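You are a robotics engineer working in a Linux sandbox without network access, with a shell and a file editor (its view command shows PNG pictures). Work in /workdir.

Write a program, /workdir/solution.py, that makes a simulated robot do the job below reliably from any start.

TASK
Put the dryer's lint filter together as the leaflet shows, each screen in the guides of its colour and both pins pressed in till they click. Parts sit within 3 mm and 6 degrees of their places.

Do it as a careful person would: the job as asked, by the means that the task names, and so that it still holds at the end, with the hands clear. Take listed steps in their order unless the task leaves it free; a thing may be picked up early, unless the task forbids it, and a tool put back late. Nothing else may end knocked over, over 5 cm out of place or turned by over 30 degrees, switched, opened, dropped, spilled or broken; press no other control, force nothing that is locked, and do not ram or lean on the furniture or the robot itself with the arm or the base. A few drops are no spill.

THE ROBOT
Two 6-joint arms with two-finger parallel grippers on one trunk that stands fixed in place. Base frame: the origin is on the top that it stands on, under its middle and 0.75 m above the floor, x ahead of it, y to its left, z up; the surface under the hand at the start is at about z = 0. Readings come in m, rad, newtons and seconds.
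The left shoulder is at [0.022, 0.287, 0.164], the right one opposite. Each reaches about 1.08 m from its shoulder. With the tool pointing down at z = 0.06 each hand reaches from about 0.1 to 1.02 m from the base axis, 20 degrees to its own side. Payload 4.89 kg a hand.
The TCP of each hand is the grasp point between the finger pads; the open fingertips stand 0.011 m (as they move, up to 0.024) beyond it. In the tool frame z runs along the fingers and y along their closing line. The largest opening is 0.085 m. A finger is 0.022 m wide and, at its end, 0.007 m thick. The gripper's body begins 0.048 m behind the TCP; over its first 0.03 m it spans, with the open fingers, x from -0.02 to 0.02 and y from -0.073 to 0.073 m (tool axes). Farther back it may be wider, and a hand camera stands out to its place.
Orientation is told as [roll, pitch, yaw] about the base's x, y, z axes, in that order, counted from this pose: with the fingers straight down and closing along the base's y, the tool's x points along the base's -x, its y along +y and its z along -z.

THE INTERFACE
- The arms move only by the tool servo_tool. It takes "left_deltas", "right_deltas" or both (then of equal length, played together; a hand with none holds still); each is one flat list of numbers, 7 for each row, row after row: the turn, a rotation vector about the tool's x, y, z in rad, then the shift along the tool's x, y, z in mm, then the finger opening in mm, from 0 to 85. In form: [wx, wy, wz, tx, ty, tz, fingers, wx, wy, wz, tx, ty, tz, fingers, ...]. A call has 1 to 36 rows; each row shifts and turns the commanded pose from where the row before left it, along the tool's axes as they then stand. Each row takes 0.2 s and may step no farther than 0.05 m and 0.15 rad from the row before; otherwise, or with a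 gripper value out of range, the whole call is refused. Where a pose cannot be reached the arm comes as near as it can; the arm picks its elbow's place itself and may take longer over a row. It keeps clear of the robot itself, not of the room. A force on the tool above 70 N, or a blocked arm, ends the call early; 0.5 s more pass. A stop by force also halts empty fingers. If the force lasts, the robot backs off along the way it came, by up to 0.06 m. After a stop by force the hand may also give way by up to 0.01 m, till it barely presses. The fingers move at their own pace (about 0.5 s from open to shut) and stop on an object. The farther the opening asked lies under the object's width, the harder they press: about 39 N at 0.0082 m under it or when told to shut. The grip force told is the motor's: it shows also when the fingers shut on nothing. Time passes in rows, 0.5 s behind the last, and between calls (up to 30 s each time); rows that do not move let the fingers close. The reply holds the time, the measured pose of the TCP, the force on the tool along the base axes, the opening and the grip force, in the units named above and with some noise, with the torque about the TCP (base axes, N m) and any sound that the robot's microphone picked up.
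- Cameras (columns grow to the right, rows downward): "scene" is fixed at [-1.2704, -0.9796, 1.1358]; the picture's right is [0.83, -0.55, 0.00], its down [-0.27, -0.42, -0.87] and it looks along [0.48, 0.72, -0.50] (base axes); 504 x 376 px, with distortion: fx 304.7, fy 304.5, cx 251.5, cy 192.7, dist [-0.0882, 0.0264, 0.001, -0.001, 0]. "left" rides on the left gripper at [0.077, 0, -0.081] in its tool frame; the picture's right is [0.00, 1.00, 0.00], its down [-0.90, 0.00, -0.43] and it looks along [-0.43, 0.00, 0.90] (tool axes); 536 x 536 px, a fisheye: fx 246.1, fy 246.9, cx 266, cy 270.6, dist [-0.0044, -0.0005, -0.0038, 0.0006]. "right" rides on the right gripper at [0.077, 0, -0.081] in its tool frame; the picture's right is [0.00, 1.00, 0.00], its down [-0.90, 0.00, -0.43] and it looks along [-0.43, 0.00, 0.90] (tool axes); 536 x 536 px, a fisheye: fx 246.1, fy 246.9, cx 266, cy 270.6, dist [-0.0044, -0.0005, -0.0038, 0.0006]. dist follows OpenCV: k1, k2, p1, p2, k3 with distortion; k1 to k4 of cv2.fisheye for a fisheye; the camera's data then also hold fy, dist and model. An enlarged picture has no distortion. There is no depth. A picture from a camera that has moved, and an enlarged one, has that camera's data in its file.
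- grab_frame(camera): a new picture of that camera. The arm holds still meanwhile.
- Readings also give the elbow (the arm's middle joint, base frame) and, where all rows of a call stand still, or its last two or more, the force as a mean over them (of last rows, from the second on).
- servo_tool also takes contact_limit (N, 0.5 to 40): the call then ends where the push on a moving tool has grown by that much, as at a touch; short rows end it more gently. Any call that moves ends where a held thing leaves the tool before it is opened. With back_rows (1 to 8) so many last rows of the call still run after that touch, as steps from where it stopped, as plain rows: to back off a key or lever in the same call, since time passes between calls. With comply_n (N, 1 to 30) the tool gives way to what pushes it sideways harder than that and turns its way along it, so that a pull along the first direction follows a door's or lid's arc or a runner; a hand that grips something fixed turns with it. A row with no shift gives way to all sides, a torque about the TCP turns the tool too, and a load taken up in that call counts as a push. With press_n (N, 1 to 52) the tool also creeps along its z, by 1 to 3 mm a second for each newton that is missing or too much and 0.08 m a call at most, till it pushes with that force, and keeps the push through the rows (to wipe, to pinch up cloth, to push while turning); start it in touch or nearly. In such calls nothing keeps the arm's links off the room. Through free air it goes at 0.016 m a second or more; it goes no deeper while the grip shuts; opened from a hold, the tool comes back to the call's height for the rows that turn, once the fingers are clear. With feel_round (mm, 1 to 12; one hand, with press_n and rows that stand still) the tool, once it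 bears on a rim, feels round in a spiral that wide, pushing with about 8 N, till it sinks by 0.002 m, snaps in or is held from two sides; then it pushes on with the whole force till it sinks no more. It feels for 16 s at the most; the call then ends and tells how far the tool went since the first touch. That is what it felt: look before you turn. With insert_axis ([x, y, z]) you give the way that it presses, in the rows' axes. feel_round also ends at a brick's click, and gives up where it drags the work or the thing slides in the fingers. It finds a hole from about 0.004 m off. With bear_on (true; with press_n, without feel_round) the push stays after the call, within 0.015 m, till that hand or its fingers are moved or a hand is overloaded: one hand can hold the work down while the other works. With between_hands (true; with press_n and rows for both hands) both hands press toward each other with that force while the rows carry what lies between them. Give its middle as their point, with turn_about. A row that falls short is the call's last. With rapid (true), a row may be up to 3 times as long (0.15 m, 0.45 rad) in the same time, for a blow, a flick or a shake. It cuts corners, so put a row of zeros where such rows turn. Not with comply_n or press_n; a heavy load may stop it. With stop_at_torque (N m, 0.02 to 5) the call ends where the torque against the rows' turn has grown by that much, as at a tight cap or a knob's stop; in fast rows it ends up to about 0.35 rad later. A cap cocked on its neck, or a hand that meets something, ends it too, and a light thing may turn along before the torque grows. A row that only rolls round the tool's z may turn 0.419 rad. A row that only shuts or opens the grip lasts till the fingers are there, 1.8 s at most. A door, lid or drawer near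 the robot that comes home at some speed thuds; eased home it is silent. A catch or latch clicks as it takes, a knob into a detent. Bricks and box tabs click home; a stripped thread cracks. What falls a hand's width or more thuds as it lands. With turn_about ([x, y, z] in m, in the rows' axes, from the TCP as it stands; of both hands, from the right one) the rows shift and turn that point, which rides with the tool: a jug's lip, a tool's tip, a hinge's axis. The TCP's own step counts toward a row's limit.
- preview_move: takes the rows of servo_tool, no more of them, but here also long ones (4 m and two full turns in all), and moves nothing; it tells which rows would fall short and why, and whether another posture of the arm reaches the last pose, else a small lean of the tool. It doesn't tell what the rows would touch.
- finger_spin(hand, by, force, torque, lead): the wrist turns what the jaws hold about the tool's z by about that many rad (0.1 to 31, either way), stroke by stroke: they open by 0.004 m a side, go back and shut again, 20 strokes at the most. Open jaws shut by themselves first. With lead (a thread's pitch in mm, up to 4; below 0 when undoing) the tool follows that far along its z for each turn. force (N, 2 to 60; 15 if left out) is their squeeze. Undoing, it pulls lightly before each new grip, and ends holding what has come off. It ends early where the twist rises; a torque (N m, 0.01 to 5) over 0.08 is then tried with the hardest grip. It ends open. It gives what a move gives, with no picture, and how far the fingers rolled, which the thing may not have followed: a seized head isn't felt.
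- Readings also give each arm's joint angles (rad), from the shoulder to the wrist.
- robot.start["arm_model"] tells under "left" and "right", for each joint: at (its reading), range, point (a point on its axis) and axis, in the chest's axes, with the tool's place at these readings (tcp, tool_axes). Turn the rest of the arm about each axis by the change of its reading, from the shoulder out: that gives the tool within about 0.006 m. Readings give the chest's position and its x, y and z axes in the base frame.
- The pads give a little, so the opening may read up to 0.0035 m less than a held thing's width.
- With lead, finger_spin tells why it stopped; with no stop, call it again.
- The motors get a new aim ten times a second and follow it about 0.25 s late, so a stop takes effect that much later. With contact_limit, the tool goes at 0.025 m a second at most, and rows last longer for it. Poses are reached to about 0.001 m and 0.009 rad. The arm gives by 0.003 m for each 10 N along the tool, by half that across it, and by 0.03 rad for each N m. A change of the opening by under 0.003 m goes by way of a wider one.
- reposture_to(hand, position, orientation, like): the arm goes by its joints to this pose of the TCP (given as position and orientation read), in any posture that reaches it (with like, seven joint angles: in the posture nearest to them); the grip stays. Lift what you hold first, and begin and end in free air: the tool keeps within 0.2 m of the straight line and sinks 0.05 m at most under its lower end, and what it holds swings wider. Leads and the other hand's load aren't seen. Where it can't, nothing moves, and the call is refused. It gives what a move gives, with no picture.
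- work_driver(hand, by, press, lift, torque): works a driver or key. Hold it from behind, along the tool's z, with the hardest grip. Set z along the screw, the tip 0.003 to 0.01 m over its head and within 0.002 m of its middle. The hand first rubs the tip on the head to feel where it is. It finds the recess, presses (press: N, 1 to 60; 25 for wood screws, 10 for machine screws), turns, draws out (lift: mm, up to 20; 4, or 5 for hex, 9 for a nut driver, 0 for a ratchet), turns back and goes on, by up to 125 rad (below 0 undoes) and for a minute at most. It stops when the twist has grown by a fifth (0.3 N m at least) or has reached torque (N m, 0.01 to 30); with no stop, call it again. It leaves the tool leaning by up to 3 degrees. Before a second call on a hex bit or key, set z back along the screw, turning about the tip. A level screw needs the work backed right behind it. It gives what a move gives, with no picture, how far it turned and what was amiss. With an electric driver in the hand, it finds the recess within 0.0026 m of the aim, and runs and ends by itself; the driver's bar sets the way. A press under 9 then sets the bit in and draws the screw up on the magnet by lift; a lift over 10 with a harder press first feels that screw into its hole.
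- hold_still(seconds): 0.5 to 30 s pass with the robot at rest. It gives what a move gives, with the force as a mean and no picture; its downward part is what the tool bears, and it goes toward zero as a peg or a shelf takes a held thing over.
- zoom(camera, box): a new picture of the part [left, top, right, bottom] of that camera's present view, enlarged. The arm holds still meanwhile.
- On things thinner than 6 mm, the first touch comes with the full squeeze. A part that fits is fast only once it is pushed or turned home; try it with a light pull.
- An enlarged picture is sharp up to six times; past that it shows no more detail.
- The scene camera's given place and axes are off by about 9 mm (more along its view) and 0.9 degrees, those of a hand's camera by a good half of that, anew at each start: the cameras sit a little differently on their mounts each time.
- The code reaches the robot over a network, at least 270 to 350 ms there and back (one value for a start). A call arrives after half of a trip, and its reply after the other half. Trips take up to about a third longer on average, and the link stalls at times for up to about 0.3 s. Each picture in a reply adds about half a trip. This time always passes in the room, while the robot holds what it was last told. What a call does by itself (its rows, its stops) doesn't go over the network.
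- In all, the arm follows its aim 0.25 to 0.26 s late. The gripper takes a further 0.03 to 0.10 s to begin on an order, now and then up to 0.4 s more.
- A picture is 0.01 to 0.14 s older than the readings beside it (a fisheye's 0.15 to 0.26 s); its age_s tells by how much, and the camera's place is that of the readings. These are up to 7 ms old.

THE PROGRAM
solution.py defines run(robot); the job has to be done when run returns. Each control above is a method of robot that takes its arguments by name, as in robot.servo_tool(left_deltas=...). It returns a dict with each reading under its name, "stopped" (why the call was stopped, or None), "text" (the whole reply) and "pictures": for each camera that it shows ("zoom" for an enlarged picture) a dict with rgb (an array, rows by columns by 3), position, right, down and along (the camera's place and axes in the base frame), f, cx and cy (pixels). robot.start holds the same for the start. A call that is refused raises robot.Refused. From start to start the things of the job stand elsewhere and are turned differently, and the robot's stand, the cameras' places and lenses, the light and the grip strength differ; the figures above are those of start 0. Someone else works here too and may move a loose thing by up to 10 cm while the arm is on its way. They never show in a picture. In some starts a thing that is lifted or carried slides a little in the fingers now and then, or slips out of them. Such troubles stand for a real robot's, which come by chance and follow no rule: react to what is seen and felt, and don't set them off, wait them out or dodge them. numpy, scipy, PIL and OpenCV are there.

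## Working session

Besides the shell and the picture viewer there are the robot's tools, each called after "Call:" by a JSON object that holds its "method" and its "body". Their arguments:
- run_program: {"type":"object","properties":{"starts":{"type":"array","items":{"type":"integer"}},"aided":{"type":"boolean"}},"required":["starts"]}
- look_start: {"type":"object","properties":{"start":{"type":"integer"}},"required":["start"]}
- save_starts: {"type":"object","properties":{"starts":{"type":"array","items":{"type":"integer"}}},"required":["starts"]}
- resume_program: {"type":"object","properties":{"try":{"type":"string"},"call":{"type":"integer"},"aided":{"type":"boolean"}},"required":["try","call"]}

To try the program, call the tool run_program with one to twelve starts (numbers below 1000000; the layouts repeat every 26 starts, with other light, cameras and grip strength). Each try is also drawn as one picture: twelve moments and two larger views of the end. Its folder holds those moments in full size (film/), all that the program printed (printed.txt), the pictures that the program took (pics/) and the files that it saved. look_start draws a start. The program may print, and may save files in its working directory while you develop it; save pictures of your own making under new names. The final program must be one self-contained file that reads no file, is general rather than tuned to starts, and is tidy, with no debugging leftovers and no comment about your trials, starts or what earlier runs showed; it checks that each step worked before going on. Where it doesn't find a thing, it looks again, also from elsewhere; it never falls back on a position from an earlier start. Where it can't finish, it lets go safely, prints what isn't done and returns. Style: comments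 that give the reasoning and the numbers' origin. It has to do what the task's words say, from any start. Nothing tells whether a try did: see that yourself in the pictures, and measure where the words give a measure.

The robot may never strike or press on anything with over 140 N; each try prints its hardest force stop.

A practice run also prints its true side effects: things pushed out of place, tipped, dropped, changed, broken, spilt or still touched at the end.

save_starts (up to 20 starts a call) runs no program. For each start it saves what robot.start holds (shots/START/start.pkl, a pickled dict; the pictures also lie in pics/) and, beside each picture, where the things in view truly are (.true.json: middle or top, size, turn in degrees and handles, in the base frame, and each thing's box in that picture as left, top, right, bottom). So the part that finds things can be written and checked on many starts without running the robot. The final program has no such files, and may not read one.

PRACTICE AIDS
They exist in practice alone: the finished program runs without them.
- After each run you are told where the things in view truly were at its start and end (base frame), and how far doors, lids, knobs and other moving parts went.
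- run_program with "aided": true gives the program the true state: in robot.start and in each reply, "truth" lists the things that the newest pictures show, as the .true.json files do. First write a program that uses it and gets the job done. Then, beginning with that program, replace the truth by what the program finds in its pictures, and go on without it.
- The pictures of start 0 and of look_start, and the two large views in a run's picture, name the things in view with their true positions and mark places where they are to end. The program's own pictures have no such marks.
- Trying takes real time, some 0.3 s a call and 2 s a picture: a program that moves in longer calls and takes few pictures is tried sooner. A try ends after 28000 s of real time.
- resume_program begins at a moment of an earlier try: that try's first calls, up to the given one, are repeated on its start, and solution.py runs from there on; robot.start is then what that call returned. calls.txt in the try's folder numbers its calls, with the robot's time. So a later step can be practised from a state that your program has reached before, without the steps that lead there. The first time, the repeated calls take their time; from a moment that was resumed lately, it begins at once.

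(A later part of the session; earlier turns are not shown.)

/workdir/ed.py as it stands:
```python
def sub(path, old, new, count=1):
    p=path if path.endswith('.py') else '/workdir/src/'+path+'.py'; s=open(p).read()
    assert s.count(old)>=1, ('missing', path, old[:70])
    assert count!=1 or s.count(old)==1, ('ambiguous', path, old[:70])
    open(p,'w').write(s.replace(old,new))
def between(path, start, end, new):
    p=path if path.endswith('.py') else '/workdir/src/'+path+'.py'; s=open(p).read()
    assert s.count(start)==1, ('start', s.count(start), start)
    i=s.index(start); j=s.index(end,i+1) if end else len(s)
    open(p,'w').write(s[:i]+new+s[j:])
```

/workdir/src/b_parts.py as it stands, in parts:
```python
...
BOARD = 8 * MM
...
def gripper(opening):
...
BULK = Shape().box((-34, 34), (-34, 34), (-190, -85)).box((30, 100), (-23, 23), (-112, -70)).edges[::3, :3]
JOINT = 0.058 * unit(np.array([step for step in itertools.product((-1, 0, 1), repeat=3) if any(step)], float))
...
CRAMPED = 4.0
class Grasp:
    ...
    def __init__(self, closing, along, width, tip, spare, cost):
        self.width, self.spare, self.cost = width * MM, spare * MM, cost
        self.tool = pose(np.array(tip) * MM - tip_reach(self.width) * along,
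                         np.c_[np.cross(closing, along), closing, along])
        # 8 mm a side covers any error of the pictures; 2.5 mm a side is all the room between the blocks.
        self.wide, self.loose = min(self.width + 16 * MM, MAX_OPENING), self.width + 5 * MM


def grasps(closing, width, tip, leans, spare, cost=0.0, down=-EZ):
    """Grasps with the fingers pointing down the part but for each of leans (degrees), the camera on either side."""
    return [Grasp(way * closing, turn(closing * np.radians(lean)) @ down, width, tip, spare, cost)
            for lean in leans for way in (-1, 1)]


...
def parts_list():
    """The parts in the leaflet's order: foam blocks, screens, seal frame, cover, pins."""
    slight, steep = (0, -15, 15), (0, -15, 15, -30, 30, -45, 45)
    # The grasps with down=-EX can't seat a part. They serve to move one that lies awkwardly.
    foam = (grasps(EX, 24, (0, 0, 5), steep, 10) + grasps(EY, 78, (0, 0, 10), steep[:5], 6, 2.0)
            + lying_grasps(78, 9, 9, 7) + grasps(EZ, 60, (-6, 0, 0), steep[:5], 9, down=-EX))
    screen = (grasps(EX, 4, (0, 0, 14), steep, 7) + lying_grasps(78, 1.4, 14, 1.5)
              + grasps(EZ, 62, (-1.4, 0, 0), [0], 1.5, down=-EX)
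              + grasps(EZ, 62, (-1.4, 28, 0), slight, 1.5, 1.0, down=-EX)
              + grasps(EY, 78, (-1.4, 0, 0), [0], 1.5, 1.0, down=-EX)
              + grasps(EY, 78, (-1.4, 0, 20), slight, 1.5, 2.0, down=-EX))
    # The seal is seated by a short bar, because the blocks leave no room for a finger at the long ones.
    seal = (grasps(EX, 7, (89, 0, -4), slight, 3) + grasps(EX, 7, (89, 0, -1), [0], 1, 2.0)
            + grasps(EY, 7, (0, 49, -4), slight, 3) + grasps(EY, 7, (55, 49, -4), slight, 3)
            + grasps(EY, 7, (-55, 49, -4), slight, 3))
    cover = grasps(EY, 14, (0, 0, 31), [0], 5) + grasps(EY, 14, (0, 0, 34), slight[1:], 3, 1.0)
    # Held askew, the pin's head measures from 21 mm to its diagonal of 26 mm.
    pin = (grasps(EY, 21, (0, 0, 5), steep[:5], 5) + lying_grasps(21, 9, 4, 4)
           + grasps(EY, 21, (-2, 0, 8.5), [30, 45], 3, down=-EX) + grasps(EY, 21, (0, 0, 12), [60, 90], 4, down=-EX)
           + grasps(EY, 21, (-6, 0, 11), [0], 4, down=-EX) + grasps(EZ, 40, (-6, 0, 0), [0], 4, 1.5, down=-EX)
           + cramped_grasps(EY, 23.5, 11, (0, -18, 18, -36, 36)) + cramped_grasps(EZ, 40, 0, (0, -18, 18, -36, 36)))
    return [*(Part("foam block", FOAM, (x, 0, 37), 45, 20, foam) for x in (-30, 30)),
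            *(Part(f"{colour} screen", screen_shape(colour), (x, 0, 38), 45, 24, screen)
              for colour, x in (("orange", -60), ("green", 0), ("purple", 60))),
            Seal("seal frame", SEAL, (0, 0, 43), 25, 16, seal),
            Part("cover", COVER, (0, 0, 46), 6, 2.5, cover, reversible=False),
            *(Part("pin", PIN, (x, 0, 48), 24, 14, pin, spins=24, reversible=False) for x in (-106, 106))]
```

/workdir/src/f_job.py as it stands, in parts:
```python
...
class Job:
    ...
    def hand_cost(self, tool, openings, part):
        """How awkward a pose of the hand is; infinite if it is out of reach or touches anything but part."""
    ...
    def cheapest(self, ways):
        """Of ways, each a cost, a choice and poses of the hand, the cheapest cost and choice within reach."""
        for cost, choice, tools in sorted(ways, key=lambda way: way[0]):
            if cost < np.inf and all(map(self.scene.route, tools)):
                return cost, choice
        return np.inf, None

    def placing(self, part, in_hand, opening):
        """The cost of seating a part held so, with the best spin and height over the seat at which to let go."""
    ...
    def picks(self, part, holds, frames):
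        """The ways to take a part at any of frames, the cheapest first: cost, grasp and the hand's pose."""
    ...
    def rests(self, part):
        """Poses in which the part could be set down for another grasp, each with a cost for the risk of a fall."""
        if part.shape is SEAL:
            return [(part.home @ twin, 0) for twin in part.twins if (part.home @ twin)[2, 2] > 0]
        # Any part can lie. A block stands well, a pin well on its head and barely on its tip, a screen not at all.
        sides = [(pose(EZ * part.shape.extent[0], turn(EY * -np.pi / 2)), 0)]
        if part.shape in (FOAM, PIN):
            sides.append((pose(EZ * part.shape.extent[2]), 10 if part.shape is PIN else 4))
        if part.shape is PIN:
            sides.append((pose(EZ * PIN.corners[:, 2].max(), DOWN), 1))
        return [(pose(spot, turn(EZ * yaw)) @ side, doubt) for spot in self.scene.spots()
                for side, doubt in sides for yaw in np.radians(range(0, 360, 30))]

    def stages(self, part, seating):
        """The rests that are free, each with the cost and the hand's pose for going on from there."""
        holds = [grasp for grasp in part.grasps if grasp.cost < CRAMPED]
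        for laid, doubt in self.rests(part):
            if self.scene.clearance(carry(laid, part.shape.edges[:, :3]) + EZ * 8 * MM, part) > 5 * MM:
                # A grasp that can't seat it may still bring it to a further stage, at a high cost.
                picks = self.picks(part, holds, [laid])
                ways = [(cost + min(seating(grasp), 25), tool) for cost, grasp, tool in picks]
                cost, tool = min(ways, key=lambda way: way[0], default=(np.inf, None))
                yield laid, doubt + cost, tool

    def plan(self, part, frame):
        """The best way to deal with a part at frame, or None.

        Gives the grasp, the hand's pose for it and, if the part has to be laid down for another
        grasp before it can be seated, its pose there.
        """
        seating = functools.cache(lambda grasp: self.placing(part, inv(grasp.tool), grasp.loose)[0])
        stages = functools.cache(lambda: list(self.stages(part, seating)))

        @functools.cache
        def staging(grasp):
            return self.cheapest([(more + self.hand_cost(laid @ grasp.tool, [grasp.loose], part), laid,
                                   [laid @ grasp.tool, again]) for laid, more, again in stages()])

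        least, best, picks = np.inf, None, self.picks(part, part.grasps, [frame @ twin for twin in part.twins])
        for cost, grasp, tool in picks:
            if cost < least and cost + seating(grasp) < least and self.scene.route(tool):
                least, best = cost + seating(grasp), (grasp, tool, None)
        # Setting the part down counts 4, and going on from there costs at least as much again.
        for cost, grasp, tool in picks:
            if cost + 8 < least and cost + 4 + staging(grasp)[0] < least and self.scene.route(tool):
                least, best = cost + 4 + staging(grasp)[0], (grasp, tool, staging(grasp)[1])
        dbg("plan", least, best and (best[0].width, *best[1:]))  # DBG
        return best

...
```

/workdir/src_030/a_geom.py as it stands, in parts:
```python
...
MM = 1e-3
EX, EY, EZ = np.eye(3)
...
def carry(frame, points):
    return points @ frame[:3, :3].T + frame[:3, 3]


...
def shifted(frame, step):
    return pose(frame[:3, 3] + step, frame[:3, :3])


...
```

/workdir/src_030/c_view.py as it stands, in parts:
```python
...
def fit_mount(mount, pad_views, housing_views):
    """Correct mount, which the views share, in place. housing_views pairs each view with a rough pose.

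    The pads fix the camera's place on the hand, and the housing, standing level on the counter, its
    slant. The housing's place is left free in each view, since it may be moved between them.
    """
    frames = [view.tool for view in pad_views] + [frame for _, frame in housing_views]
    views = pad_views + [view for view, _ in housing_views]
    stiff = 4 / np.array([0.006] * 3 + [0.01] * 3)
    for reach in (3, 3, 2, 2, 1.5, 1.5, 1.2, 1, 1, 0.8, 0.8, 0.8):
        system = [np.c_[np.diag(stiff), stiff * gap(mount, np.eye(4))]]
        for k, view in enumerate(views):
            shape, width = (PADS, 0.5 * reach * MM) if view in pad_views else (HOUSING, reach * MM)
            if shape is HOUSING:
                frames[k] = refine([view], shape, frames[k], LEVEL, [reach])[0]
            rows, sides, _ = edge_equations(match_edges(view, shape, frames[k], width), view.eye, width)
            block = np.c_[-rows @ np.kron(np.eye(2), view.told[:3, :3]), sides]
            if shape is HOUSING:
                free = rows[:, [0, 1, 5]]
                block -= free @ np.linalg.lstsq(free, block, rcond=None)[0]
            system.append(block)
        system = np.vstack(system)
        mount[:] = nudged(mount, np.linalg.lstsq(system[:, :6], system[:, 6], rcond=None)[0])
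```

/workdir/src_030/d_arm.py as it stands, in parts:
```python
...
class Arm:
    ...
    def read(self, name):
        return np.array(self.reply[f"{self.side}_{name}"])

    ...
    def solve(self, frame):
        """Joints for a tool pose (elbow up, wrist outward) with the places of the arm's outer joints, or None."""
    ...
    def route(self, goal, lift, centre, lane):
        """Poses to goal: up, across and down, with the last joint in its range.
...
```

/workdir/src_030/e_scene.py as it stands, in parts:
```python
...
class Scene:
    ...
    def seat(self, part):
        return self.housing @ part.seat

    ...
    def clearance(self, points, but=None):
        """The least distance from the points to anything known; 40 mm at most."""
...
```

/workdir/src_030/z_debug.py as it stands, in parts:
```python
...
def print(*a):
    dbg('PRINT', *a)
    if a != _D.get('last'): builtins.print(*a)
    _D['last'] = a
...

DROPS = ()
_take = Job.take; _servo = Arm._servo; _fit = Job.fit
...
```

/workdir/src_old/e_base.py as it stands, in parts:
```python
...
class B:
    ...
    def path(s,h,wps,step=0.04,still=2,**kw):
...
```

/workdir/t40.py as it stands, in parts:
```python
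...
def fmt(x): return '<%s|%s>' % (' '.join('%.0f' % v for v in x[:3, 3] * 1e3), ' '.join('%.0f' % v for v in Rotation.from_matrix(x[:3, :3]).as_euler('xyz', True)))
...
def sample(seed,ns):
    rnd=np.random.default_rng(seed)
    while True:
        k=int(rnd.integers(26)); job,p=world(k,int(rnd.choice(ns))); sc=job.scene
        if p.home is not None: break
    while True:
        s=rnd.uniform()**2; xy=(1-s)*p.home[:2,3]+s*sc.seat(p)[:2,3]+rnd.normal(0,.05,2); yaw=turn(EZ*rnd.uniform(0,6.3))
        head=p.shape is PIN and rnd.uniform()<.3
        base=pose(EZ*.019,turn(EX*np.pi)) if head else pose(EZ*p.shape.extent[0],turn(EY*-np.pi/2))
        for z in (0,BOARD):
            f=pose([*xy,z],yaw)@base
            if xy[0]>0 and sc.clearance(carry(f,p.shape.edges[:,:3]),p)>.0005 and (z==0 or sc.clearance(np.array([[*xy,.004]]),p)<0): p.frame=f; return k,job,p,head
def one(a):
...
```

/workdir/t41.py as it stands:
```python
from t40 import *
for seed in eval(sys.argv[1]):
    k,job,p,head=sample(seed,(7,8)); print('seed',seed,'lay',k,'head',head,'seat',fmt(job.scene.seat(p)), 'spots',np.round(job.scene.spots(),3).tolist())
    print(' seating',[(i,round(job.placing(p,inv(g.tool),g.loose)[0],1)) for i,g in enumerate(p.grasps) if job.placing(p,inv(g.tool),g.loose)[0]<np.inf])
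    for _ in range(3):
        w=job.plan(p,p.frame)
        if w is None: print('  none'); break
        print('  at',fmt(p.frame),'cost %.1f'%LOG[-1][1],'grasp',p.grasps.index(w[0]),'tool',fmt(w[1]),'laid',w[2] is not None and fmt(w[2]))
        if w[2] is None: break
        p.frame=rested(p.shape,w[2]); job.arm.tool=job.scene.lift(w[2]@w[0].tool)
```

```bash
cd /workdir && cat > t42.py <<'EOF'
from t40 import *
for seed in eval(sys.argv[1]):
    k,job,p,head=sample(seed,(7,8))
    seating=functools.cache(lambda g: job.placing(p,inv(g.tool),g.loose)[0])
    st=list(job.stages(p,seating))
    for laid,more,again in st:
        if more<25: print(fmt(laid),'%.1f'%more,fmt(again),[ '%.1f'%job.hand_cost(laid@g.tool,[g.loose],p) for g in p.grasps[20:28]], job.scene.route(again) is not None)
    print([(round(c,1),p.grasps.index(g)) for c,g,t in job.picks(p,p.grasps,[p.frame@t for t in p.twins])][:60])
    print(sorted(m for _,m,_ in st)[:10])
EOF
OMP_NUM_THREADS=1 OPENBLAS_NUM_THREADS=1 python3 t42.py "(20,)"
```

```text
<232 152 20|0 0 0> 10.8 <232 152 49|180 0 180> ['inf', 'inf', 'inf', 'inf', 'inf', 'inf', 'inf', 'inf'] True
<232 152 20|0 0 30> 10.9 <232 152 49|180 0 -150> ['inf', 'inf', 'inf', 'inf', 'inf', 'inf', 'inf', 'inf'] True
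<232 152 20|0 0 60> 11.0 <232 152 49|-180 0 -120> ['inf', 'inf', 'inf', 'inf', 'inf', 'inf', 'inf', 'inf'] True
<232 152 20|0 0 90> 11.1 <232 152 49|180 0 -90> ['inf', 'inf', 'inf', 'inf', 'inf', 'inf', 'inf', 'inf'] True
<232 152 20|0 0 120> 11.0 <232 152 49|-180 0 120> ['inf', 'inf', 'inf', 'inf', 'inf', 'inf', 'inf', 'inf'] True
<232 152 20|0 0 150> 10.9 <232 152 49|-180 0 150> ['inf', 'inf', 'inf', 'inf', 'inf', 'inf', 'inf', 'inf'] True
<232 152 20|0 0 180> 10.8 <232 152 49|180 0 180> ['inf', 'inf', 'inf', 'inf', 'inf', 'inf', 'inf', 'inf'] True
<232 152 20|0 0 -150> 10.9 <232 152 49|-180 0 -150> ['inf', 'inf', 'inf', 'inf', 'inf', 'inf', 'inf', 'inf'] True
<232 152 20|0 0 -120> 11.0 <232 152 49|180 0 -120> ['inf', 'inf', 'inf', 'inf', 'inf', 'inf', 'inf', 'inf'] True
<232 152 20|0 0 -90> 11.1 <232 152 49|180 0 -90> ['inf', 'inf', 'inf', 'inf', 'inf', 'inf', 'inf', 'inf'] True
<232 152 20|0 0 -60> 11.0 <232 152 49|180 0 120> ['inf', 'inf', 'inf', 'inf', 'inf', 'inf', 'inf', 'inf'] True
<232 152 20|0 0 -30> 10.9 <232 152 49|180 0 150> ['inf', 'inf', 'inf', 'inf', 'inf', 'inf', 'inf', 'inf'] True
<131 259 20|0 0 0> 10.8 <131 259 49|180 0 180> ['inf', 'inf', 'inf', 'inf', 'inf', 'inf', 'inf', 'inf'] True
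<131 259 20|0 0 30> 10.9 <131 259 49|180 0 -150> ['inf', 'inf', 'inf', 'inf', 'inf', 'inf', 'inf', 'inf'] True
<131 259 20|0 0 60> 11.0 <131 259 49|-180 0 -120> ['inf', 'inf', 'inf', 'inf', 'inf', 'inf', 'inf', 'inf'] True
<131 259 20|0 0 90> 11.1 <131 259 49|180 0 -90> ['inf', 'inf', 'inf', 'inf', 'inf', 'inf', 'inf', 'inf'] True
<131 259 20|0 0 120> 11.0 <131 259 49|-180 0 120> ['inf', 'inf', 'inf', 'inf', 'inf', 'inf', 'inf', 'inf'] True
<131 259 20|0 0 150> 10.9 <131 259 49|-180 0 150> ['inf', 'inf', 'inf', 'inf', 'inf', 'inf', 'inf', 'inf'] True
<131 259 20|0 0 180> 10.8 <131 259 49|180 0 180> ['inf', 'inf', 'inf', 'inf', 'inf', 'inf', 'inf', 'inf'] True
<131 259 20|0 0 -150> 10.9 <131 259 49|-180 0 -150> ['inf', 'inf', 'inf', 'inf', 'inf', 'inf', 'inf', 'inf'] True
<131 259 20|0 0 -120> 11.0 <131 259 49|180 0 -120> ['inf', 'inf', 'inf', 'inf', 'inf', 'inf', 'inf', 'inf'] True
<131 259 20|0 0 -90> 11.1 <131 259 49|180 0 -90> ['inf', 'inf', 'inf', 'inf', 'inf', 'inf', 'inf', 'inf'] True
<131 259 20|0 0 -60> 11.0 <131 259 49|180 0 120> ['inf', 'inf', 'inf', 'inf', 'inf', 'inf', 'inf', 'inf'] True
<131 259 20|0 0 -30> 10.9 <131 259 49|180 0 150> ['inf', 'inf', 'inf', 'inf', 'inf', 'inf', 'inf', 'inf'] True
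<375 -257 28|0 0 0> 10.8 <375 -257 57|180 0 180> ['inf', 'inf', 'inf', 'inf', 'inf', 'inf', 'inf', 'inf'] True
<375 -257 28|0 0 30> 10.9 <375 -257 57|180 0 -150> ['inf', 'inf', 'inf', 'inf', 'inf', 'inf', 'inf', 'inf'] True
<375 -257 28|0 0 60> 11.0 <375 -257 57|-180 0 -120> ['inf', 'inf', 'inf', 'inf', 'inf', 'inf', 'inf', 'inf'] True
<375 -257 28|0 0 90> 11.1 <375 -257 57|180 0 -90> ['inf', 'inf', 'inf', 'inf', 'inf', 'inf', 'inf', 'inf'] True
<375 -257 28|0 0 120> 11.0 <375 -257 57|-180 0 120> ['inf', 'inf', 'inf', 'inf', 'inf', 'inf', 'inf', 'inf'] True
<375 -257 28|0 0 150> 10.9 <375 -257 57|-180 0 150> ['inf', 'inf', 'inf', 'inf', 'inf', 'inf', 'inf', 'inf'] True
<375 -257 28|0 0 180> 10.8 <375 -257 57|180 0 180> ['inf', 'inf', 'inf', 'inf', 'inf', 'inf', 'inf', 'inf'] True
<375 -257 28|0 0 -150> 10.9 <375 -257 57|-180 0 -150> ['inf', 'inf', 'inf', 'inf', 'inf', 'inf', 'inf', 'inf'] True
<375 -257 28|0 0 -120> 11.0 <375 -257 57|180 0 -120> ['inf', 'inf', 'inf', 'inf', 'inf', 'inf', 'inf', 'inf'] True
<375 -257 28|0 0 -90> 11.1 <375 -257 57|180 0 -90> ['inf', 'inf', 'inf', 'inf', 'inf', 'inf', 'inf', 'inf'] True
<375 -257 28|0 0 -60> 11.0 <375 -257 57|180 0 120> ['inf', 'inf', 'inf', 'inf', 'inf', 'inf', 'inf', 'inf'] True
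<375 -257 28|0 0 -30> 10.9 <375 -257 57|180 0 150> ['inf', 'inf', 'inf', 'inf', 'inf', 'inf', 'inf', 'inf'] True
<168 80 20|0 0 0> 10.8 <168 80 49|180 0 180> ['inf', 'inf', 'inf', 'inf', 'inf', 'inf', 'inf', 'inf'] True
<168 80 20|0 0 30> 10.9 <168 80 49|180 0 -150> ['inf', 'inf', 'inf', 'inf', 'inf', 'inf', 'inf', 'inf'] True
<168 80 20|0 0 60> 11.4 <168 80 49|-180 0 -120> ['inf', 'inf', 'inf', 'inf', 'inf', 'inf', 'inf', 'inf'] True
<168 80 20|0 0 90> 11.4 <168 80 49|180 0 90> ['inf', 'inf', 'inf', 'inf', 'inf', 'inf', 'inf', 'inf'] True
<168 80 20|0 0 120> 11.0 <168 80 49|-180 0 120> ['inf', 'inf', 'inf', 'inf', 'inf', 'inf', 'inf', 'inf'] True
<168 80 20|0 0 150> 10.9 <168 80 49|-180 0 150> ['inf', 'inf', 'inf', 'inf', 'inf', 'inf', 'inf', 'inf'] True
<168 80 20|0 0 180> 10.8 <168 80 49|180 0 180> ['inf', 'inf', 'inf', 'inf', 'inf', 'inf', 'inf', 'inf'] True
<168 80 20|0 0 -150> 10.9 <168 80 49|-180 0 -150> ['inf', 'inf', 'inf', 'inf', 'inf', 'inf', 'inf', 'inf'] True
<168 80 20|0 0 -120> 11.4 <168 80 49|180 0 -120> ['inf', 'inf', 'inf', 'inf', 'inf', 'inf', 'inf', 'inf'] True
<168 80 20|0 0 -90> 11.4 <168 80 49|180 0 90> ['inf', 'inf', 'inf', 'inf', 'inf', 'inf', 'inf', 'inf'] True
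<168 80 20|0 0 -60> 11.0 <168 80 49|180 0 120> ['inf', 'inf', 'inf', 'inf', 'inf', 'inf', 'inf', 'inf'] True
<168 80 20|0 0 -30> 10.9 <168 80 49|180 0 150> ['inf', 'inf', 'inf', 'inf', 'inf', 'inf', 'inf', 'inf'] True
[(np.float64(0.2), 26), (np.float64(0.2), 27), (np.float64(0.3), 27), (np.float64(0.3), 26), (np.float64(0.4), 26), (np.float64(0.4), 27), (np.float64(0.6), 26), (np.float64(0.6), 27), (np.float64(0.9), 24), (np.float64(1.0), 24), (np.float64(1.0), 24), (np.float64(1.0), 26), (np.float64(1.0), 27), (np.float64(1.0), 24), (np.float64(1.1), 24), (np.float64(1.1), 24), (np.float64(1.1), 24), (np.float64(1.2), 25), (np.float64(1.2), 25), (np.float64(1.2), 25), (np.float64(1.2), 24), (np.float64(1.3), 22), (np.float64(1.4), 25), (np.float64(1.4), 22), (np.float64(1.4), 22), (np.float64(1.4), 22), (np.float64(1.5), 22), (np.float64(1.5), 22), (np.float64(1.5), 22), (np.float64(1.6), 22), (np.float64(1.7), 26), (np.float64(1.7), 27), (np.float64(1.7), 26), (np.float64(1.7), 27), (np.float64(1.7), 26), (np.float64(1.7), 27), (np.float64(1.8), 26), (np.float64(1.8), 27), (np.float64(2.0), 26), (np.float64(2.0), 27), (np.float64(2.0), 22), (np.float64(2.0), 27), (np.float64(2.0), 26), (np.float64(2.0), 25), (np.float64(2.1), 26), (np.float64(2.1), 27), (np.float64(2.1), 26), (np.float64(2.1), 27), (np.float64(2.2), 20), (np.float64(2.2), 20), (np.float64(2.3), 20), (np.float64(2.3), 20), (np.float64(2.3), 20), (np.float64(2.4), 20), (np.float64(2.6), 20), (np.float64(2.7), 25), (np.float64(2.8), 20), (np.float64(2.9), 20)]
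[np.float64(10.837854208879614), np.float64(10.837854208879614), np.float64(10.837854208879614), np.float64(10.837854208879614), np.float64(10.837854208879614), np.float64(10.837854208879614), np.float64(10.837854208879614), np.float64(10.837854208879614), np.float64(10.91639402521936), np.float64(10.91639402521936)]
```

```bash
cd /workdir && cat > t43.py <<'EOF'
from t40 import *
for seed in eval(sys.argv[1]):
    k,job,p,head=sample(seed,(7,8)); sc=job.scene; print('seat',fmt(sc.seat(p)))
    for gi in (12,13,14,15,16,17):
        g=p.grasps[gi]; row=[]
        for spin in p.spins:
            tool=sc.seat(p)@spin@g.tool; so=job.arm.solve(tool)
            if so is None: row.append('ik'); continue
            if job.arm.solve(shifted(tool,EZ*.09)) is None: row.append('IK'); continue
            tool=shifted(tool,EZ*.014)
            fingers=carry(tool,gripper(g.loose).edges[:,:3]); bulk=np.vstack([carry(tool,BULK),(so[1][:,None]+JOINT).reshape(-1,3)])
            row.append('%.0f/%.0f'%(sc.clearance(fingers,p)*1e3,min(sc.clearance(bulk,p),bulk[:,2].min()-BOARD)*1e3))
        print(gi,' '.join(row))
    laid=[l for l,d in job.rests(p) if d==0]
    print([ (gi,min(round(job.hand_cost(l@p.grasps[gi].tool,[p.grasps[gi].wide,p.grasps[gi].width],p),1) for l in laid)) for gi in range(10,24)])
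EOF
OMP_NUM_THREADS=1 OPENBLAS_NUM_THREADS=1 python3 t43.py "(20,10,0)"; diff src_030/b_parts.py src/b_parts.py
```

```text
seat <104 -42 48|0 0 4>
12 -1/-3 -3/4 -6/11 ik ik ik -6/24 -6/12 -7/-9 -2/-26 0/-26 2/-29 -6/-17 -7/1 -6/17 ik ik ik ik ik -7/33 -7/23 -6/11 -3/3
13 -1/40 -3/40 -6/40 -7/40 -7/40 -7/38 -6/24 -6/16 -7/16 -2/16 0/16 2/16 -6/16 -7/16 -6/17 ik ik ik ik ik -7/40 -7/40 -6/40 -3/40
14 -3/-13 -5/-13 -6/-3 ik ik ik -17/24 -17/6 -17/-10 -8/-33 -2/-34 -4/-37 -13/-23 -17/-1 -17/14 ik ik ik ik ik -8/26 -8/15 -6/-3 -5/-13
15 -3/26 -5/26 -6/26 -8/37 -8/40 -8/38 -17/24 -17/6 -17/-1 -8/-1 -2/-1 -4/-1 -13/-1 -17/-1 -17/14 ik ik ik ik ik -8/40 -8/36 -6/26 -5/26
16 -5/-14 -7/-13 ik ik ik ik -19/23 -29/3 -25/-18 -12/-36 -12/-34 -12/-46 -19/-24 -29/-6 -28/15 ik ik ik ik ik ik -9/7 -7/-11 -7/-14
17 -5/8 -7/8 -7/15 -9/26 -9/27 -9/40 -19/23 -29/3 -25/-17 -12/-19 -12/-19 -12/-19 -19/-19 -29/-6 -28/15 ik ik ik ik ik ik -9/26 -7/16 -7/8
[(10, np.float64(2.6)), (11, inf), (12, np.float64(1.4)), (13, inf), (14, np.float64(1.2)), (15, np.float64(3.5)), (16, np.float64(0.9)), (17, np.float64(1.8)), (18, np.float64(0.7)), (19, np.float64(0.7)), (20, np.float64(0.9)), (21, np.float64(0.8)), (22, inf), (23, np.float64(1.2))]
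seat <418 -46 48|0 0 -1>
12 8/-29 4/-30 ik ik -4/6 -5/33 -6/40 -7/40 -7/33 -7/23 -6/11 -3/3 -1/-3 -3/4 -6/11 -7/22 -7/35 -7/40 -6/40 -5/35 -4/8 -2/-14 0/-30 4/-29
13 8/-14 4/-10 0/3 -2/23 -4/40 -5/40 -6/40 -7/40 -7/40 -7/40 -6/40 -3/40 -1/40 -3/40 ik -7/40 -7/40 -7/40 -6/40 -5/40 -4/40 -2/27 0/5 4/-9
14 6/-29 ik ik ik -3/-7 -5/20 -7/38 -8/33 -8/26 -8/15 -6/-3 -5/-13 -3/-13 -5/-13 -6/-3 -8/16 -8/26 -8/35 -7/38 -5/23 -3/-4 -3/-29 0/-28 4/-29
15 6/-29 4/-27 0/-28 -3/-13 -3/20 -5/40 -7/40 -8/40 -8/40 -8/36 -6/26 -5/26 -3/26 -5/26 ik -8/37 -8/40 -8/40 -7/40 -5/40 -3/25 -3/-9 0/-25 4/-25
16 5/-30 ik ik ik -3/-20 -6/8 -8/30 -9/30 -9/21 -9/7 -7/-11 -7/-14 -5/-14 -7/-13 -7/-11 -9/9 -9/20 -9/30 -8/30 -6/12 -3/-16 -7/-30 -7/-30 -1/-29
17 5/-30 1/-30 -7/-29 -8/-28 -3/-11 -6/25 -8/40 -9/37 -9/28 -9/26 -7/16 -7/8 -5/8 -7/8 ik -9/26 -9/27 -9/40 -8/40 -6/40 -3/7 -7/-26 -7/-30 -1/-30
[(10, np.float64(2.7)), (11, inf), (12, np.float64(1.4)), (13, inf), (14, np.float64(1.2)), (15, np.float64(6.8)), (16, np.float64(0.9)), (17, np.float64(1.8)), (18, np.float64(0.7)), (19, np.float64(0.7)), (20, np.float64(0.9)), (21, np.float64(0.8)), (22, inf), (23, np.float64(1.2))]
seat <298 114 48|0 0 -95>
12 -1/-3 -3/4 -6/11 -7/22 -7/35 -7/40 -6/40 -5/40 -4/40 ik ik 4/40 8/39 4/39 0/39 -2/40 -4/40 -5/40 -6/40 -7/40 -7/33 -7/23 -6/11 -3/3
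13 -1/40 -3/40 -6/40 -7/40 -7/40 -7/40 -6/40 -5/40 -4/40 -2/40 0/40 4/40 8/40 4/40 0/40 -2/40 -4/40 -5/40 -6/40 -7/40 -7/40 -7/40 ik -3/40
14 -3/-13 -5/-13 -6/-3 -8/16 -8/26 -8/35 -7/38 -5/37 -3/40 ik ik ik 6/25 4/28 0/28 -3/30 -3/35 -5/37 -7/38 -8/31 -8/18 -8/15 -6/-3 -5/-13
15 -3/26 -5/26 -6/26 -8/37 -8/40 -8/40 -7/40 -5/40 -3/40 -3/40 0/40 4/40 6/40 4/40 0/40 -3/40 -3/40 -5/40 -7/38 -8/31 -8/18 -8/36 ik -5/26
16 -5/-14 -7/-13 -7/-11 -9/9 -9/20 -9/14 -8/4 -6/2 -3/7 ik ik ik 5/6 4/6 0/6 -2/6 -3/30 -6/30 -8/16 -9/-13 -9/-7 -9/7 -7/-11 -7/-14
17 -5/8 -7/8 -7/15 -9/26 -9/27 -9/14 -8/4 -6/2 -3/7 -2/23 0/40 4/40 5/40 4/40 0/40 -2/40 -3/40 -6/40 -8/16 -9/-13 -9/-7 -9/22 ik -7/8
[(10, np.float64(2.8)), (11, inf), (12, np.float64(1.4)), (13, inf), (14, np.float64(1.2)), (15, np.float64(3.5)), (16, np.float64(0.9)), (17, np.float64(1.8)), (18, np.float64(0.7)), (19, np.float64(0.7)), (20, np.float64(0.9)), (21, np.float64(0.8)), (22, inf), (23, np.float64(1.2))]
114a115,118
> # The cost of a grasp that is only worth trying where there is no room for a better one.
> CRAMPED = 4.0
> 
> 
144a149,154
> def cramped_grasps(closing, width, height, skews):
>     """Holds on a pin that lies close to a wall: askew to its axis, and leaning to reach under a ledge."""
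>     return [grasp for skew in skews for low, leans in ((6, [0]), (3, [-35, 35])) for grasp
>             in grasps(turn(EX * np.radians(skew)) @ closing, width, (-low, 0, height), leans, low - 1, CRAMPED, -EX)]
> 
> 
196a207
>     # Held askew, the pin's head measures from 21 mm to its diagonal of 26 mm.
198,199c209,211
<            + grasps(EY, 21, (-2, 0, 10), [30, 45, 65], 4, down=-EX) + grasps(EY, 21, (-6, 0, 11), [0], 4, down=-EX)
<            + grasps(EZ, 40, (-6, 0, 0), [0], 4, 1.5, down=-EX))
---
>            + grasps(EY, 21, (-2, 0, 8.5), [30, 45], 3, down=-EX) + grasps(EY, 21, (0, 0, 12), [60, 90], 4, down=-EX)
>            + grasps(EY, 21, (-6, 0, 11), [0], 4, down=-EX) + grasps(EZ, 40, (-6, 0, 0), [0], 4, 1.5, down=-EX)
>            + cramped_grasps(EY, 23.5, 11, (0, -18, 18, -36, 36)) + cramped_grasps(EZ, 40, 0, (0, -18, 18, -36, 36)))
```

```bash
cd /workdir && cat > /tmp/e.py <<'EOF'
from ed import *
sub('f_job','''        # Any part can lie. A block stands well, a pin well on its head and barely on its tip, a screen not at all.
''','''        # Any part can lie. A block stands well, a screen not at all, a pin barely on its tip; on its head
        # it is safe, but one more stage away from its seat.
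''')
sub('f_job','DOWN), 1))','DOWN), 7))')
sub('f_job','''        seating = functools.cache(lambda grasp: self.placing(part, inv(grasp.tool), grasp.loose)[0])
        stages = functools.cache(lambda: list(self.stages(part, seating)))

        @functools.cache
        def staging(grasp):
            return self.cheapest([(more + self.hand_cost(laid @ grasp.tool, [grasp.loose], part), laid,
                                   [laid @ grasp.tool, again]) for laid, more, again in stages()])
''','''        stages = functools.cache(lambda: list(self.stages(part, seating)))

        @functools.cache
        def seating(grasp):
            return self.placing(part, inv(grasp.tool), grasp.loose)[0] if grasp.square else np.inf

        @functools.cache
        def staging(grasp):
            return self.cheapest([(more + self.hand_cost(laid @ grasp.tool, [grasp.loose], part), laid,
                                   [laid @ grasp.tool, again])
                                  for laid, more, again in stages() if grasp.square or laid[2, 0] > 0.9])
''')
sub('f_job','if grasp.cost < CRAMPED]','if grasp.square]')
sub('b_parts','''        self.width, self.spare, self.cost = width * MM, spare * MM, cost
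''','''        self.width, self.spare, self.cost = width * MM, spare * MM, cost
        # A cramped hold may turn the part as it closes, so the part can only be laid down again.
        self.square = cost < CRAMPED
''')
sub('b_parts','''    # The grasps with down=-EX can't seat a part. They serve to move one that lies awkwardly.
''','''    # The grasps with down=-EX can't seat a part. They serve to move or turn one that lies awkwardly.
''')
EOF
python3 -c "import sys; sys.path.insert(0,'.'); exec(open('/tmp/e.py').read())"
cat > t44.py <<'EOF'
from t40 import *
for seed in eval(sys.argv[1]):
    k,job,p,head=sample(seed,(7,8)); sc=job.scene
    loc=inv(sc.housing)@p.frame
    pk=job.picks(p,p.grasps,[p.frame@t for t in p.twins])
    print(seed,k,head,fmt(p.frame),'in housing',np.round(loc[:3,3]*1e3),'axis',np.round(loc[:3,2],2),'picks',[(round(c,1),p.grasps.index(g)) for c,g,t in pk][:5])
EOF
OMP_NUM_THREADS=1 OPENBLAS_NUM_THREADS=1 python3 t44.py "(7,18,28,38,41,43)"; OMP_NUM_THREADS=1 OPENBLAS_NUM_THREADS=1 python3 t41.py "(10,20,21)" | grep -v seating
```

```text
7 17 True <266 4 19|180 0 109> in housing [ 29. -22.  19.] axis [-0.  0. -1.] picks []
18 23 False <169 -38 10|-10 -90 0> in housing [-41.  -1.  10.] axis [-0.97  0.24  0.  ] picks []
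28 17 False <278 -27 11|18 -90 0> in housing [ 60. -10.  11.] axis [ 0.33 -0.94  0.  ] picks []
38 6 False <294 53 10|102 -90 0> in housing [-35.   4.  10.] axis [0.98 0.21 0.  ] picks []
41 17 False <291 88 10|-54 -90 0> in housing [-55.   1.  10.] axis [-0.79 -0.61  0.  ] picks []
43 13 False <286 32 10|163 -90 0> in housing [-24.  -5.  10.] axis [0.21 0.98 0.  ] picks []
seed 10 lay 20 head True seat <418 -46 48|0 0 -1> spots [[0.25, 0.317, 0.0], [0.472, 0.287, 0.0], [0.391, -0.254, 0.008], [0.384, 0.039, 0.0], [0.228, 0.109, 0.0]]
  at <197 116 19|180 0 -175> cost 32.1 grasp 20 tool <216 112 23|180 -60 170> laid <228 109 10|0 -90 0>
  at <228 109 10|0 -90 0> cost 21.0 grasp 19 tool <214 109 28|180 25 180> laid <228 109 20|0 0 150>
  at <228 109 20|0 0 150> cost 1.0 grasp 1 tool <228 109 49|180 0 -30> laid False
seed 20 lay 23 head True seat <104 -42 48|0 0 4> spots [[0.232, 0.152, 0.0], [0.131, 0.259, 0.0], [0.375, -0.257, 0.008], [0.168, 0.08, 0.0], [0.285, 0.238, 0.0]]
  at <224 70 19|180 0 148> cost 32.1 grasp 20 tool <238 83 23|-180 -60 -137> laid <232 152 10|180 -90 0>
  at <232 152 10|180 -90 0> cost 21.2 grasp 19 tool <246 152 28|180 25 -0> laid <232 152 20|0 0 150>
  at <232 152 20|0 0 150> cost 1.0 grasp 1 tool <232 152 49|180 0 -30> laid False
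seed 21 lay 7 head True seat <120 -20 48|0 0 161> spots [[0.202, 0.194, 0.0], [0.169, 0.292, 0.0], [0.391, -0.304, 0.008], [0.185, 0.105, 0.0], [0.446, 0.239, 0.0]]
  at <333 181 27|180 0 -116> cost 33.1 grasp 25 tool <331 169 36|-180 30 -101> laid <185 105 10|0 -90 0>
  at <185 105 10|0 -90 0> cost 20.8 grasp 19 tool <171 105 28|180 25 180> laid <185 105 20|0 0 0>
  at <185 105 20|0 0 0> cost 1.0 grasp 0 tool <185 105 49|180 0 180> laid False
```

```bash
cd /workdir && python3 - <<'EOF'
s=open('t40.py').read()
s=s.replace("if xy[0]>0 and sc.clearance","if xy[0]>0 and np.any(np.abs((inv(sc.housing)@f)[:2,3])>[.084,.044]) and sc.clearance")
open('t40.py','w').write(s)
EOF
./build.sh && sed -i 's/^DROPS = ()/DROPS = (7, 8)/' solution.py && grep -n "^DROPS" solution.py && cat src/z_debug.py | sed -n 1,100p
(OMP_NUM_THREADS=1 OPENBLAS_NUM_THREADS=1 nohup sh -c 'python3 t40.py "(7,8)" "range(120)" > map_pin.txt; python3 t40.py "(2,3,4)" "range(100)" > map_screen.txt; python3 t40.py "(0,1)" "range(80)" > map_foam.txt' >/dev/null 2>&1 &)
```

```text
1955 solution.py
1934:DROPS = (7, 8)


import pickle, time, traceback, builtins, warnings
warnings.filterwarnings('ignore', 'Gimbal')
np.set_printoptions(precision=2, suppress=True, linewidth=220)
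_D = dict(views=[], t=0, log=None, n=0)
def _f(x):
    if isinstance(x, np.ndarray) and x.shape == (4, 4):
        return '<%s|%s>' % (' '.join('%.1f' % v for v in x[:3, 3] * 1e3), ' '.join('%.1f' % v for v in Rotation.from_matrix(x[:3, :3]).as_euler('xyz', True)))
    if isinstance(x, np.ndarray): return '[' + ' '.join('%.2f' % v if abs(v) < 10 else '%.0f' % v for v in x.ravel()) + ']'
    if isinstance(x, (list, tuple)): return '(' + ' '.join(_f(v) for v in x) + ')'
    if isinstance(x, (float, np.floating)): return '%.3g' % x
    return str(x)
def dbg(*a):
    _D['log'].write('%5.1f v%d c%d ' % (_D['t'], len(_D['views']) - 1, _D['n']) + ' '.join(_f(x) for x in a) + '\n'); _D['log'].flush()
def print(*a):
    dbg('PRINT', *a)
    if a != _D.get('last'): builtins.print(*a)
    _D['last'] = a
def dbg_start(robot): pass
def dbg_view(view):
    if len(_D['views']) > 6: _D['views'][-6]._layers = {}; _D['views'][-6]._nearest = {}
    for old in _D['views'][:-12]: old._layers = {}; old._nearest = {}; old._fields = {}; old.rgb = np.asarray(old.picture['rgb'], 'u1'); old.picture = {**old.picture, 'rgb': old.rgb}
    view.fits = {}; view.truth = _D.get('truth'); view.call = _D['n']; view.op = _D.get('op'); _D['views'].append(view)
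_move = Arm.move; _sinit = Scene.__init__; _D['path'] = []
def _mv(self, poses, *a, **k):
    sc = _D.get('scene'); start = self.tool; held = (_name(sc.held.shape), sc.in_hand) if sc and sc.held and self.side == 'right' else None
    out = _move(self, poses, *a, **k)
    _D['path'].append((_D['t'], self.side, [start, *(poses if not out else [self.tool])], self.asked, held)); return out
def _si(self, *a): _sinit(self, *a); _D['scene'] = self
Arm.move = _mv; Scene.__init__ = _si
_known = ('head pan', 'time_s', 'left_', 'right_', 'chest', 'right joints', 'left joints', 'stops so', 'hardest')
def dbg_reply(arm):
    r = arm.reply; _D['t'] = r['time_s']; _D['op'] = arm.opening
    extra = [l for l in r['text'].split('\n') if not l.startswith(_known)]
    if extra or r['stopped']: dbg('  reply', ' / '.join(extra)[:330], arm.measured(), arm.read('wrist_force'), arm.read('moment'))
def dbg_truth(job):
    t = _D.get('truth')
    if not t: return
    h = [x for x in t if x['name'] == 'filter housing']
    if not h: return
    H = pose(np.array(h[0]['centre']) * [1, 1, 0], turn(EZ * np.radians(h[0]['yaw'])))
    dbg('  truth', H, job.scene.housing, *[(x['name'].replace('filter ', '')[:5], carry(inv(H), np.array(x['centre'])) * 1e3, x.get('tilt')) for x in t if x is not h[0] and np.linalg.norm((np.array(x['centre']) - H[:3, 3])[:2]) < .112])
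def dbg_held(frame, part):
    t = [x for x in _D.get('truth') or [] if part.name.split()[0] in x['name']]
    if not t: return ''
    c = carry(frame, EZ * .0235 * (part.shape is COVER))
    x = min(t, key=lambda x: np.linalg.norm(np.array(x['centre']) - c))
    return 'T', (np.array(x['centre']) - c) * 1e3, x.get('tilt')
_refine = refine
def refine(views, shape, frame, slack, reaches=(3, 2, 1.2, 0.8, 0.8), others=(), pivot=None):
    out = _refine(views, shape, frame, slack, reaches, others, pivot)
    for v in views:
        if hasattr(v, 'fits') and out[1] >= v.fits.get(shape, (0, -1))[1]: v.fits[shape] = (out[0], out[1], others, frame)
    return out
class _Robot:
    def __init__(self, r): self.r = r; self.start = r.start; self.Refused = r.Refused
    def __getattr__(self, name):
        def call(**k):
            _D['n'] += 1
            out = getattr(self.r, name)(**k)
            if out.get('truth') and out.get('pictures'): _D['truth'] = out['truth']
            if name == 'preview_move' and 'fall short' in out['text']: dbg('  preview', out['text'][:200].replace('\n', ' '))
            return out
        return call
_run = run
def _name(sh): return {id(HOUSING): 'housing', id(COVER): 'cover', id(CLOSED): 'closed', id(RACKS): 'racks', id(RAILS): 'rails'}.get(id(sh), sh.colour)
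def run(robot):
    _D['log'] = open('log.txt', 'w'); t0 = time.time()
    try: _run(_Robot(robot))
    except Exception:
        dbg(traceback.format_exc()); raise
    finally:
        dbg('real', time.time() - t0, 'cpu', time.process_time())
        pickle.dump((_D['path'], {k: v for k, v in robot.start.items() if k != 'pictures'}), open('path.pkl', 'wb'))
        pickle.dump([dict(picture={**v.picture, 'rgb': cv2.imencode('.png', np.asarray(v.picture['rgb'], 'u1'))[1]}, mount=v.mount, op=v.op, truth=v.truth, call=v.call,
                          fits={_name(s): (f[0], f[1], [(_name(a), b) for a, b in f[2]], f[3]) for s, f in v.fits.items()}) for v in _D['views']], open('views.pkl', 'wb'))

DROPS = ()
_take = Job.take; _servo = Arm._servo; _fit = Job.fit
def _tk(self, part, grasp, tool):
    _take(self, part, grasp, tool)
    k = self.scene.parts.index(part)
    if k in DROPS and k not in _D.setdefault('dropped', set()):
        _D['dropped'].add(k); _D['drop'] = (np.random.default_rng(int(abs(tool[0, 3]) * 1e7)).uniform(0, 0.75) ** 1.5, grasp.width / MM + 6)
def _sv(self, rows, **o):
    if _D.get('drop') and len(rows) > 5:
        share, width = _D.pop('drop'); k = min(int(2 + share * 18), len(rows) - 4); rows = [list(r) for r in rows[:k + 5]] + [[0] * 6 + [self.asked / MM]] * 3
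        for r in rows[k:k + 3]: r[6] = min(85, width)
        _servo(self, rows, **o); dbg('DROP', _D['scene'].held.name, k, share, self.tool, self.opening); return 'test drop'
    return _servo(self, rows, **o)
def _ft(self, part):
    n = _D.setdefault('tries', {}); n[part] = n.get(part, 0) + 1
    if DROPS and n[part] > 6:
        print('SKIPPED', part.name); part.frame, part.placed = self.scene.seat(part), True
        if part.shape in (SEAL, COVER): _D['end'] = 1
        return
    if _D.get('end'): return
    return _fit(self, part)
Job.take = _tk; Arm._servo = _sv; Job.fit = _ft
```

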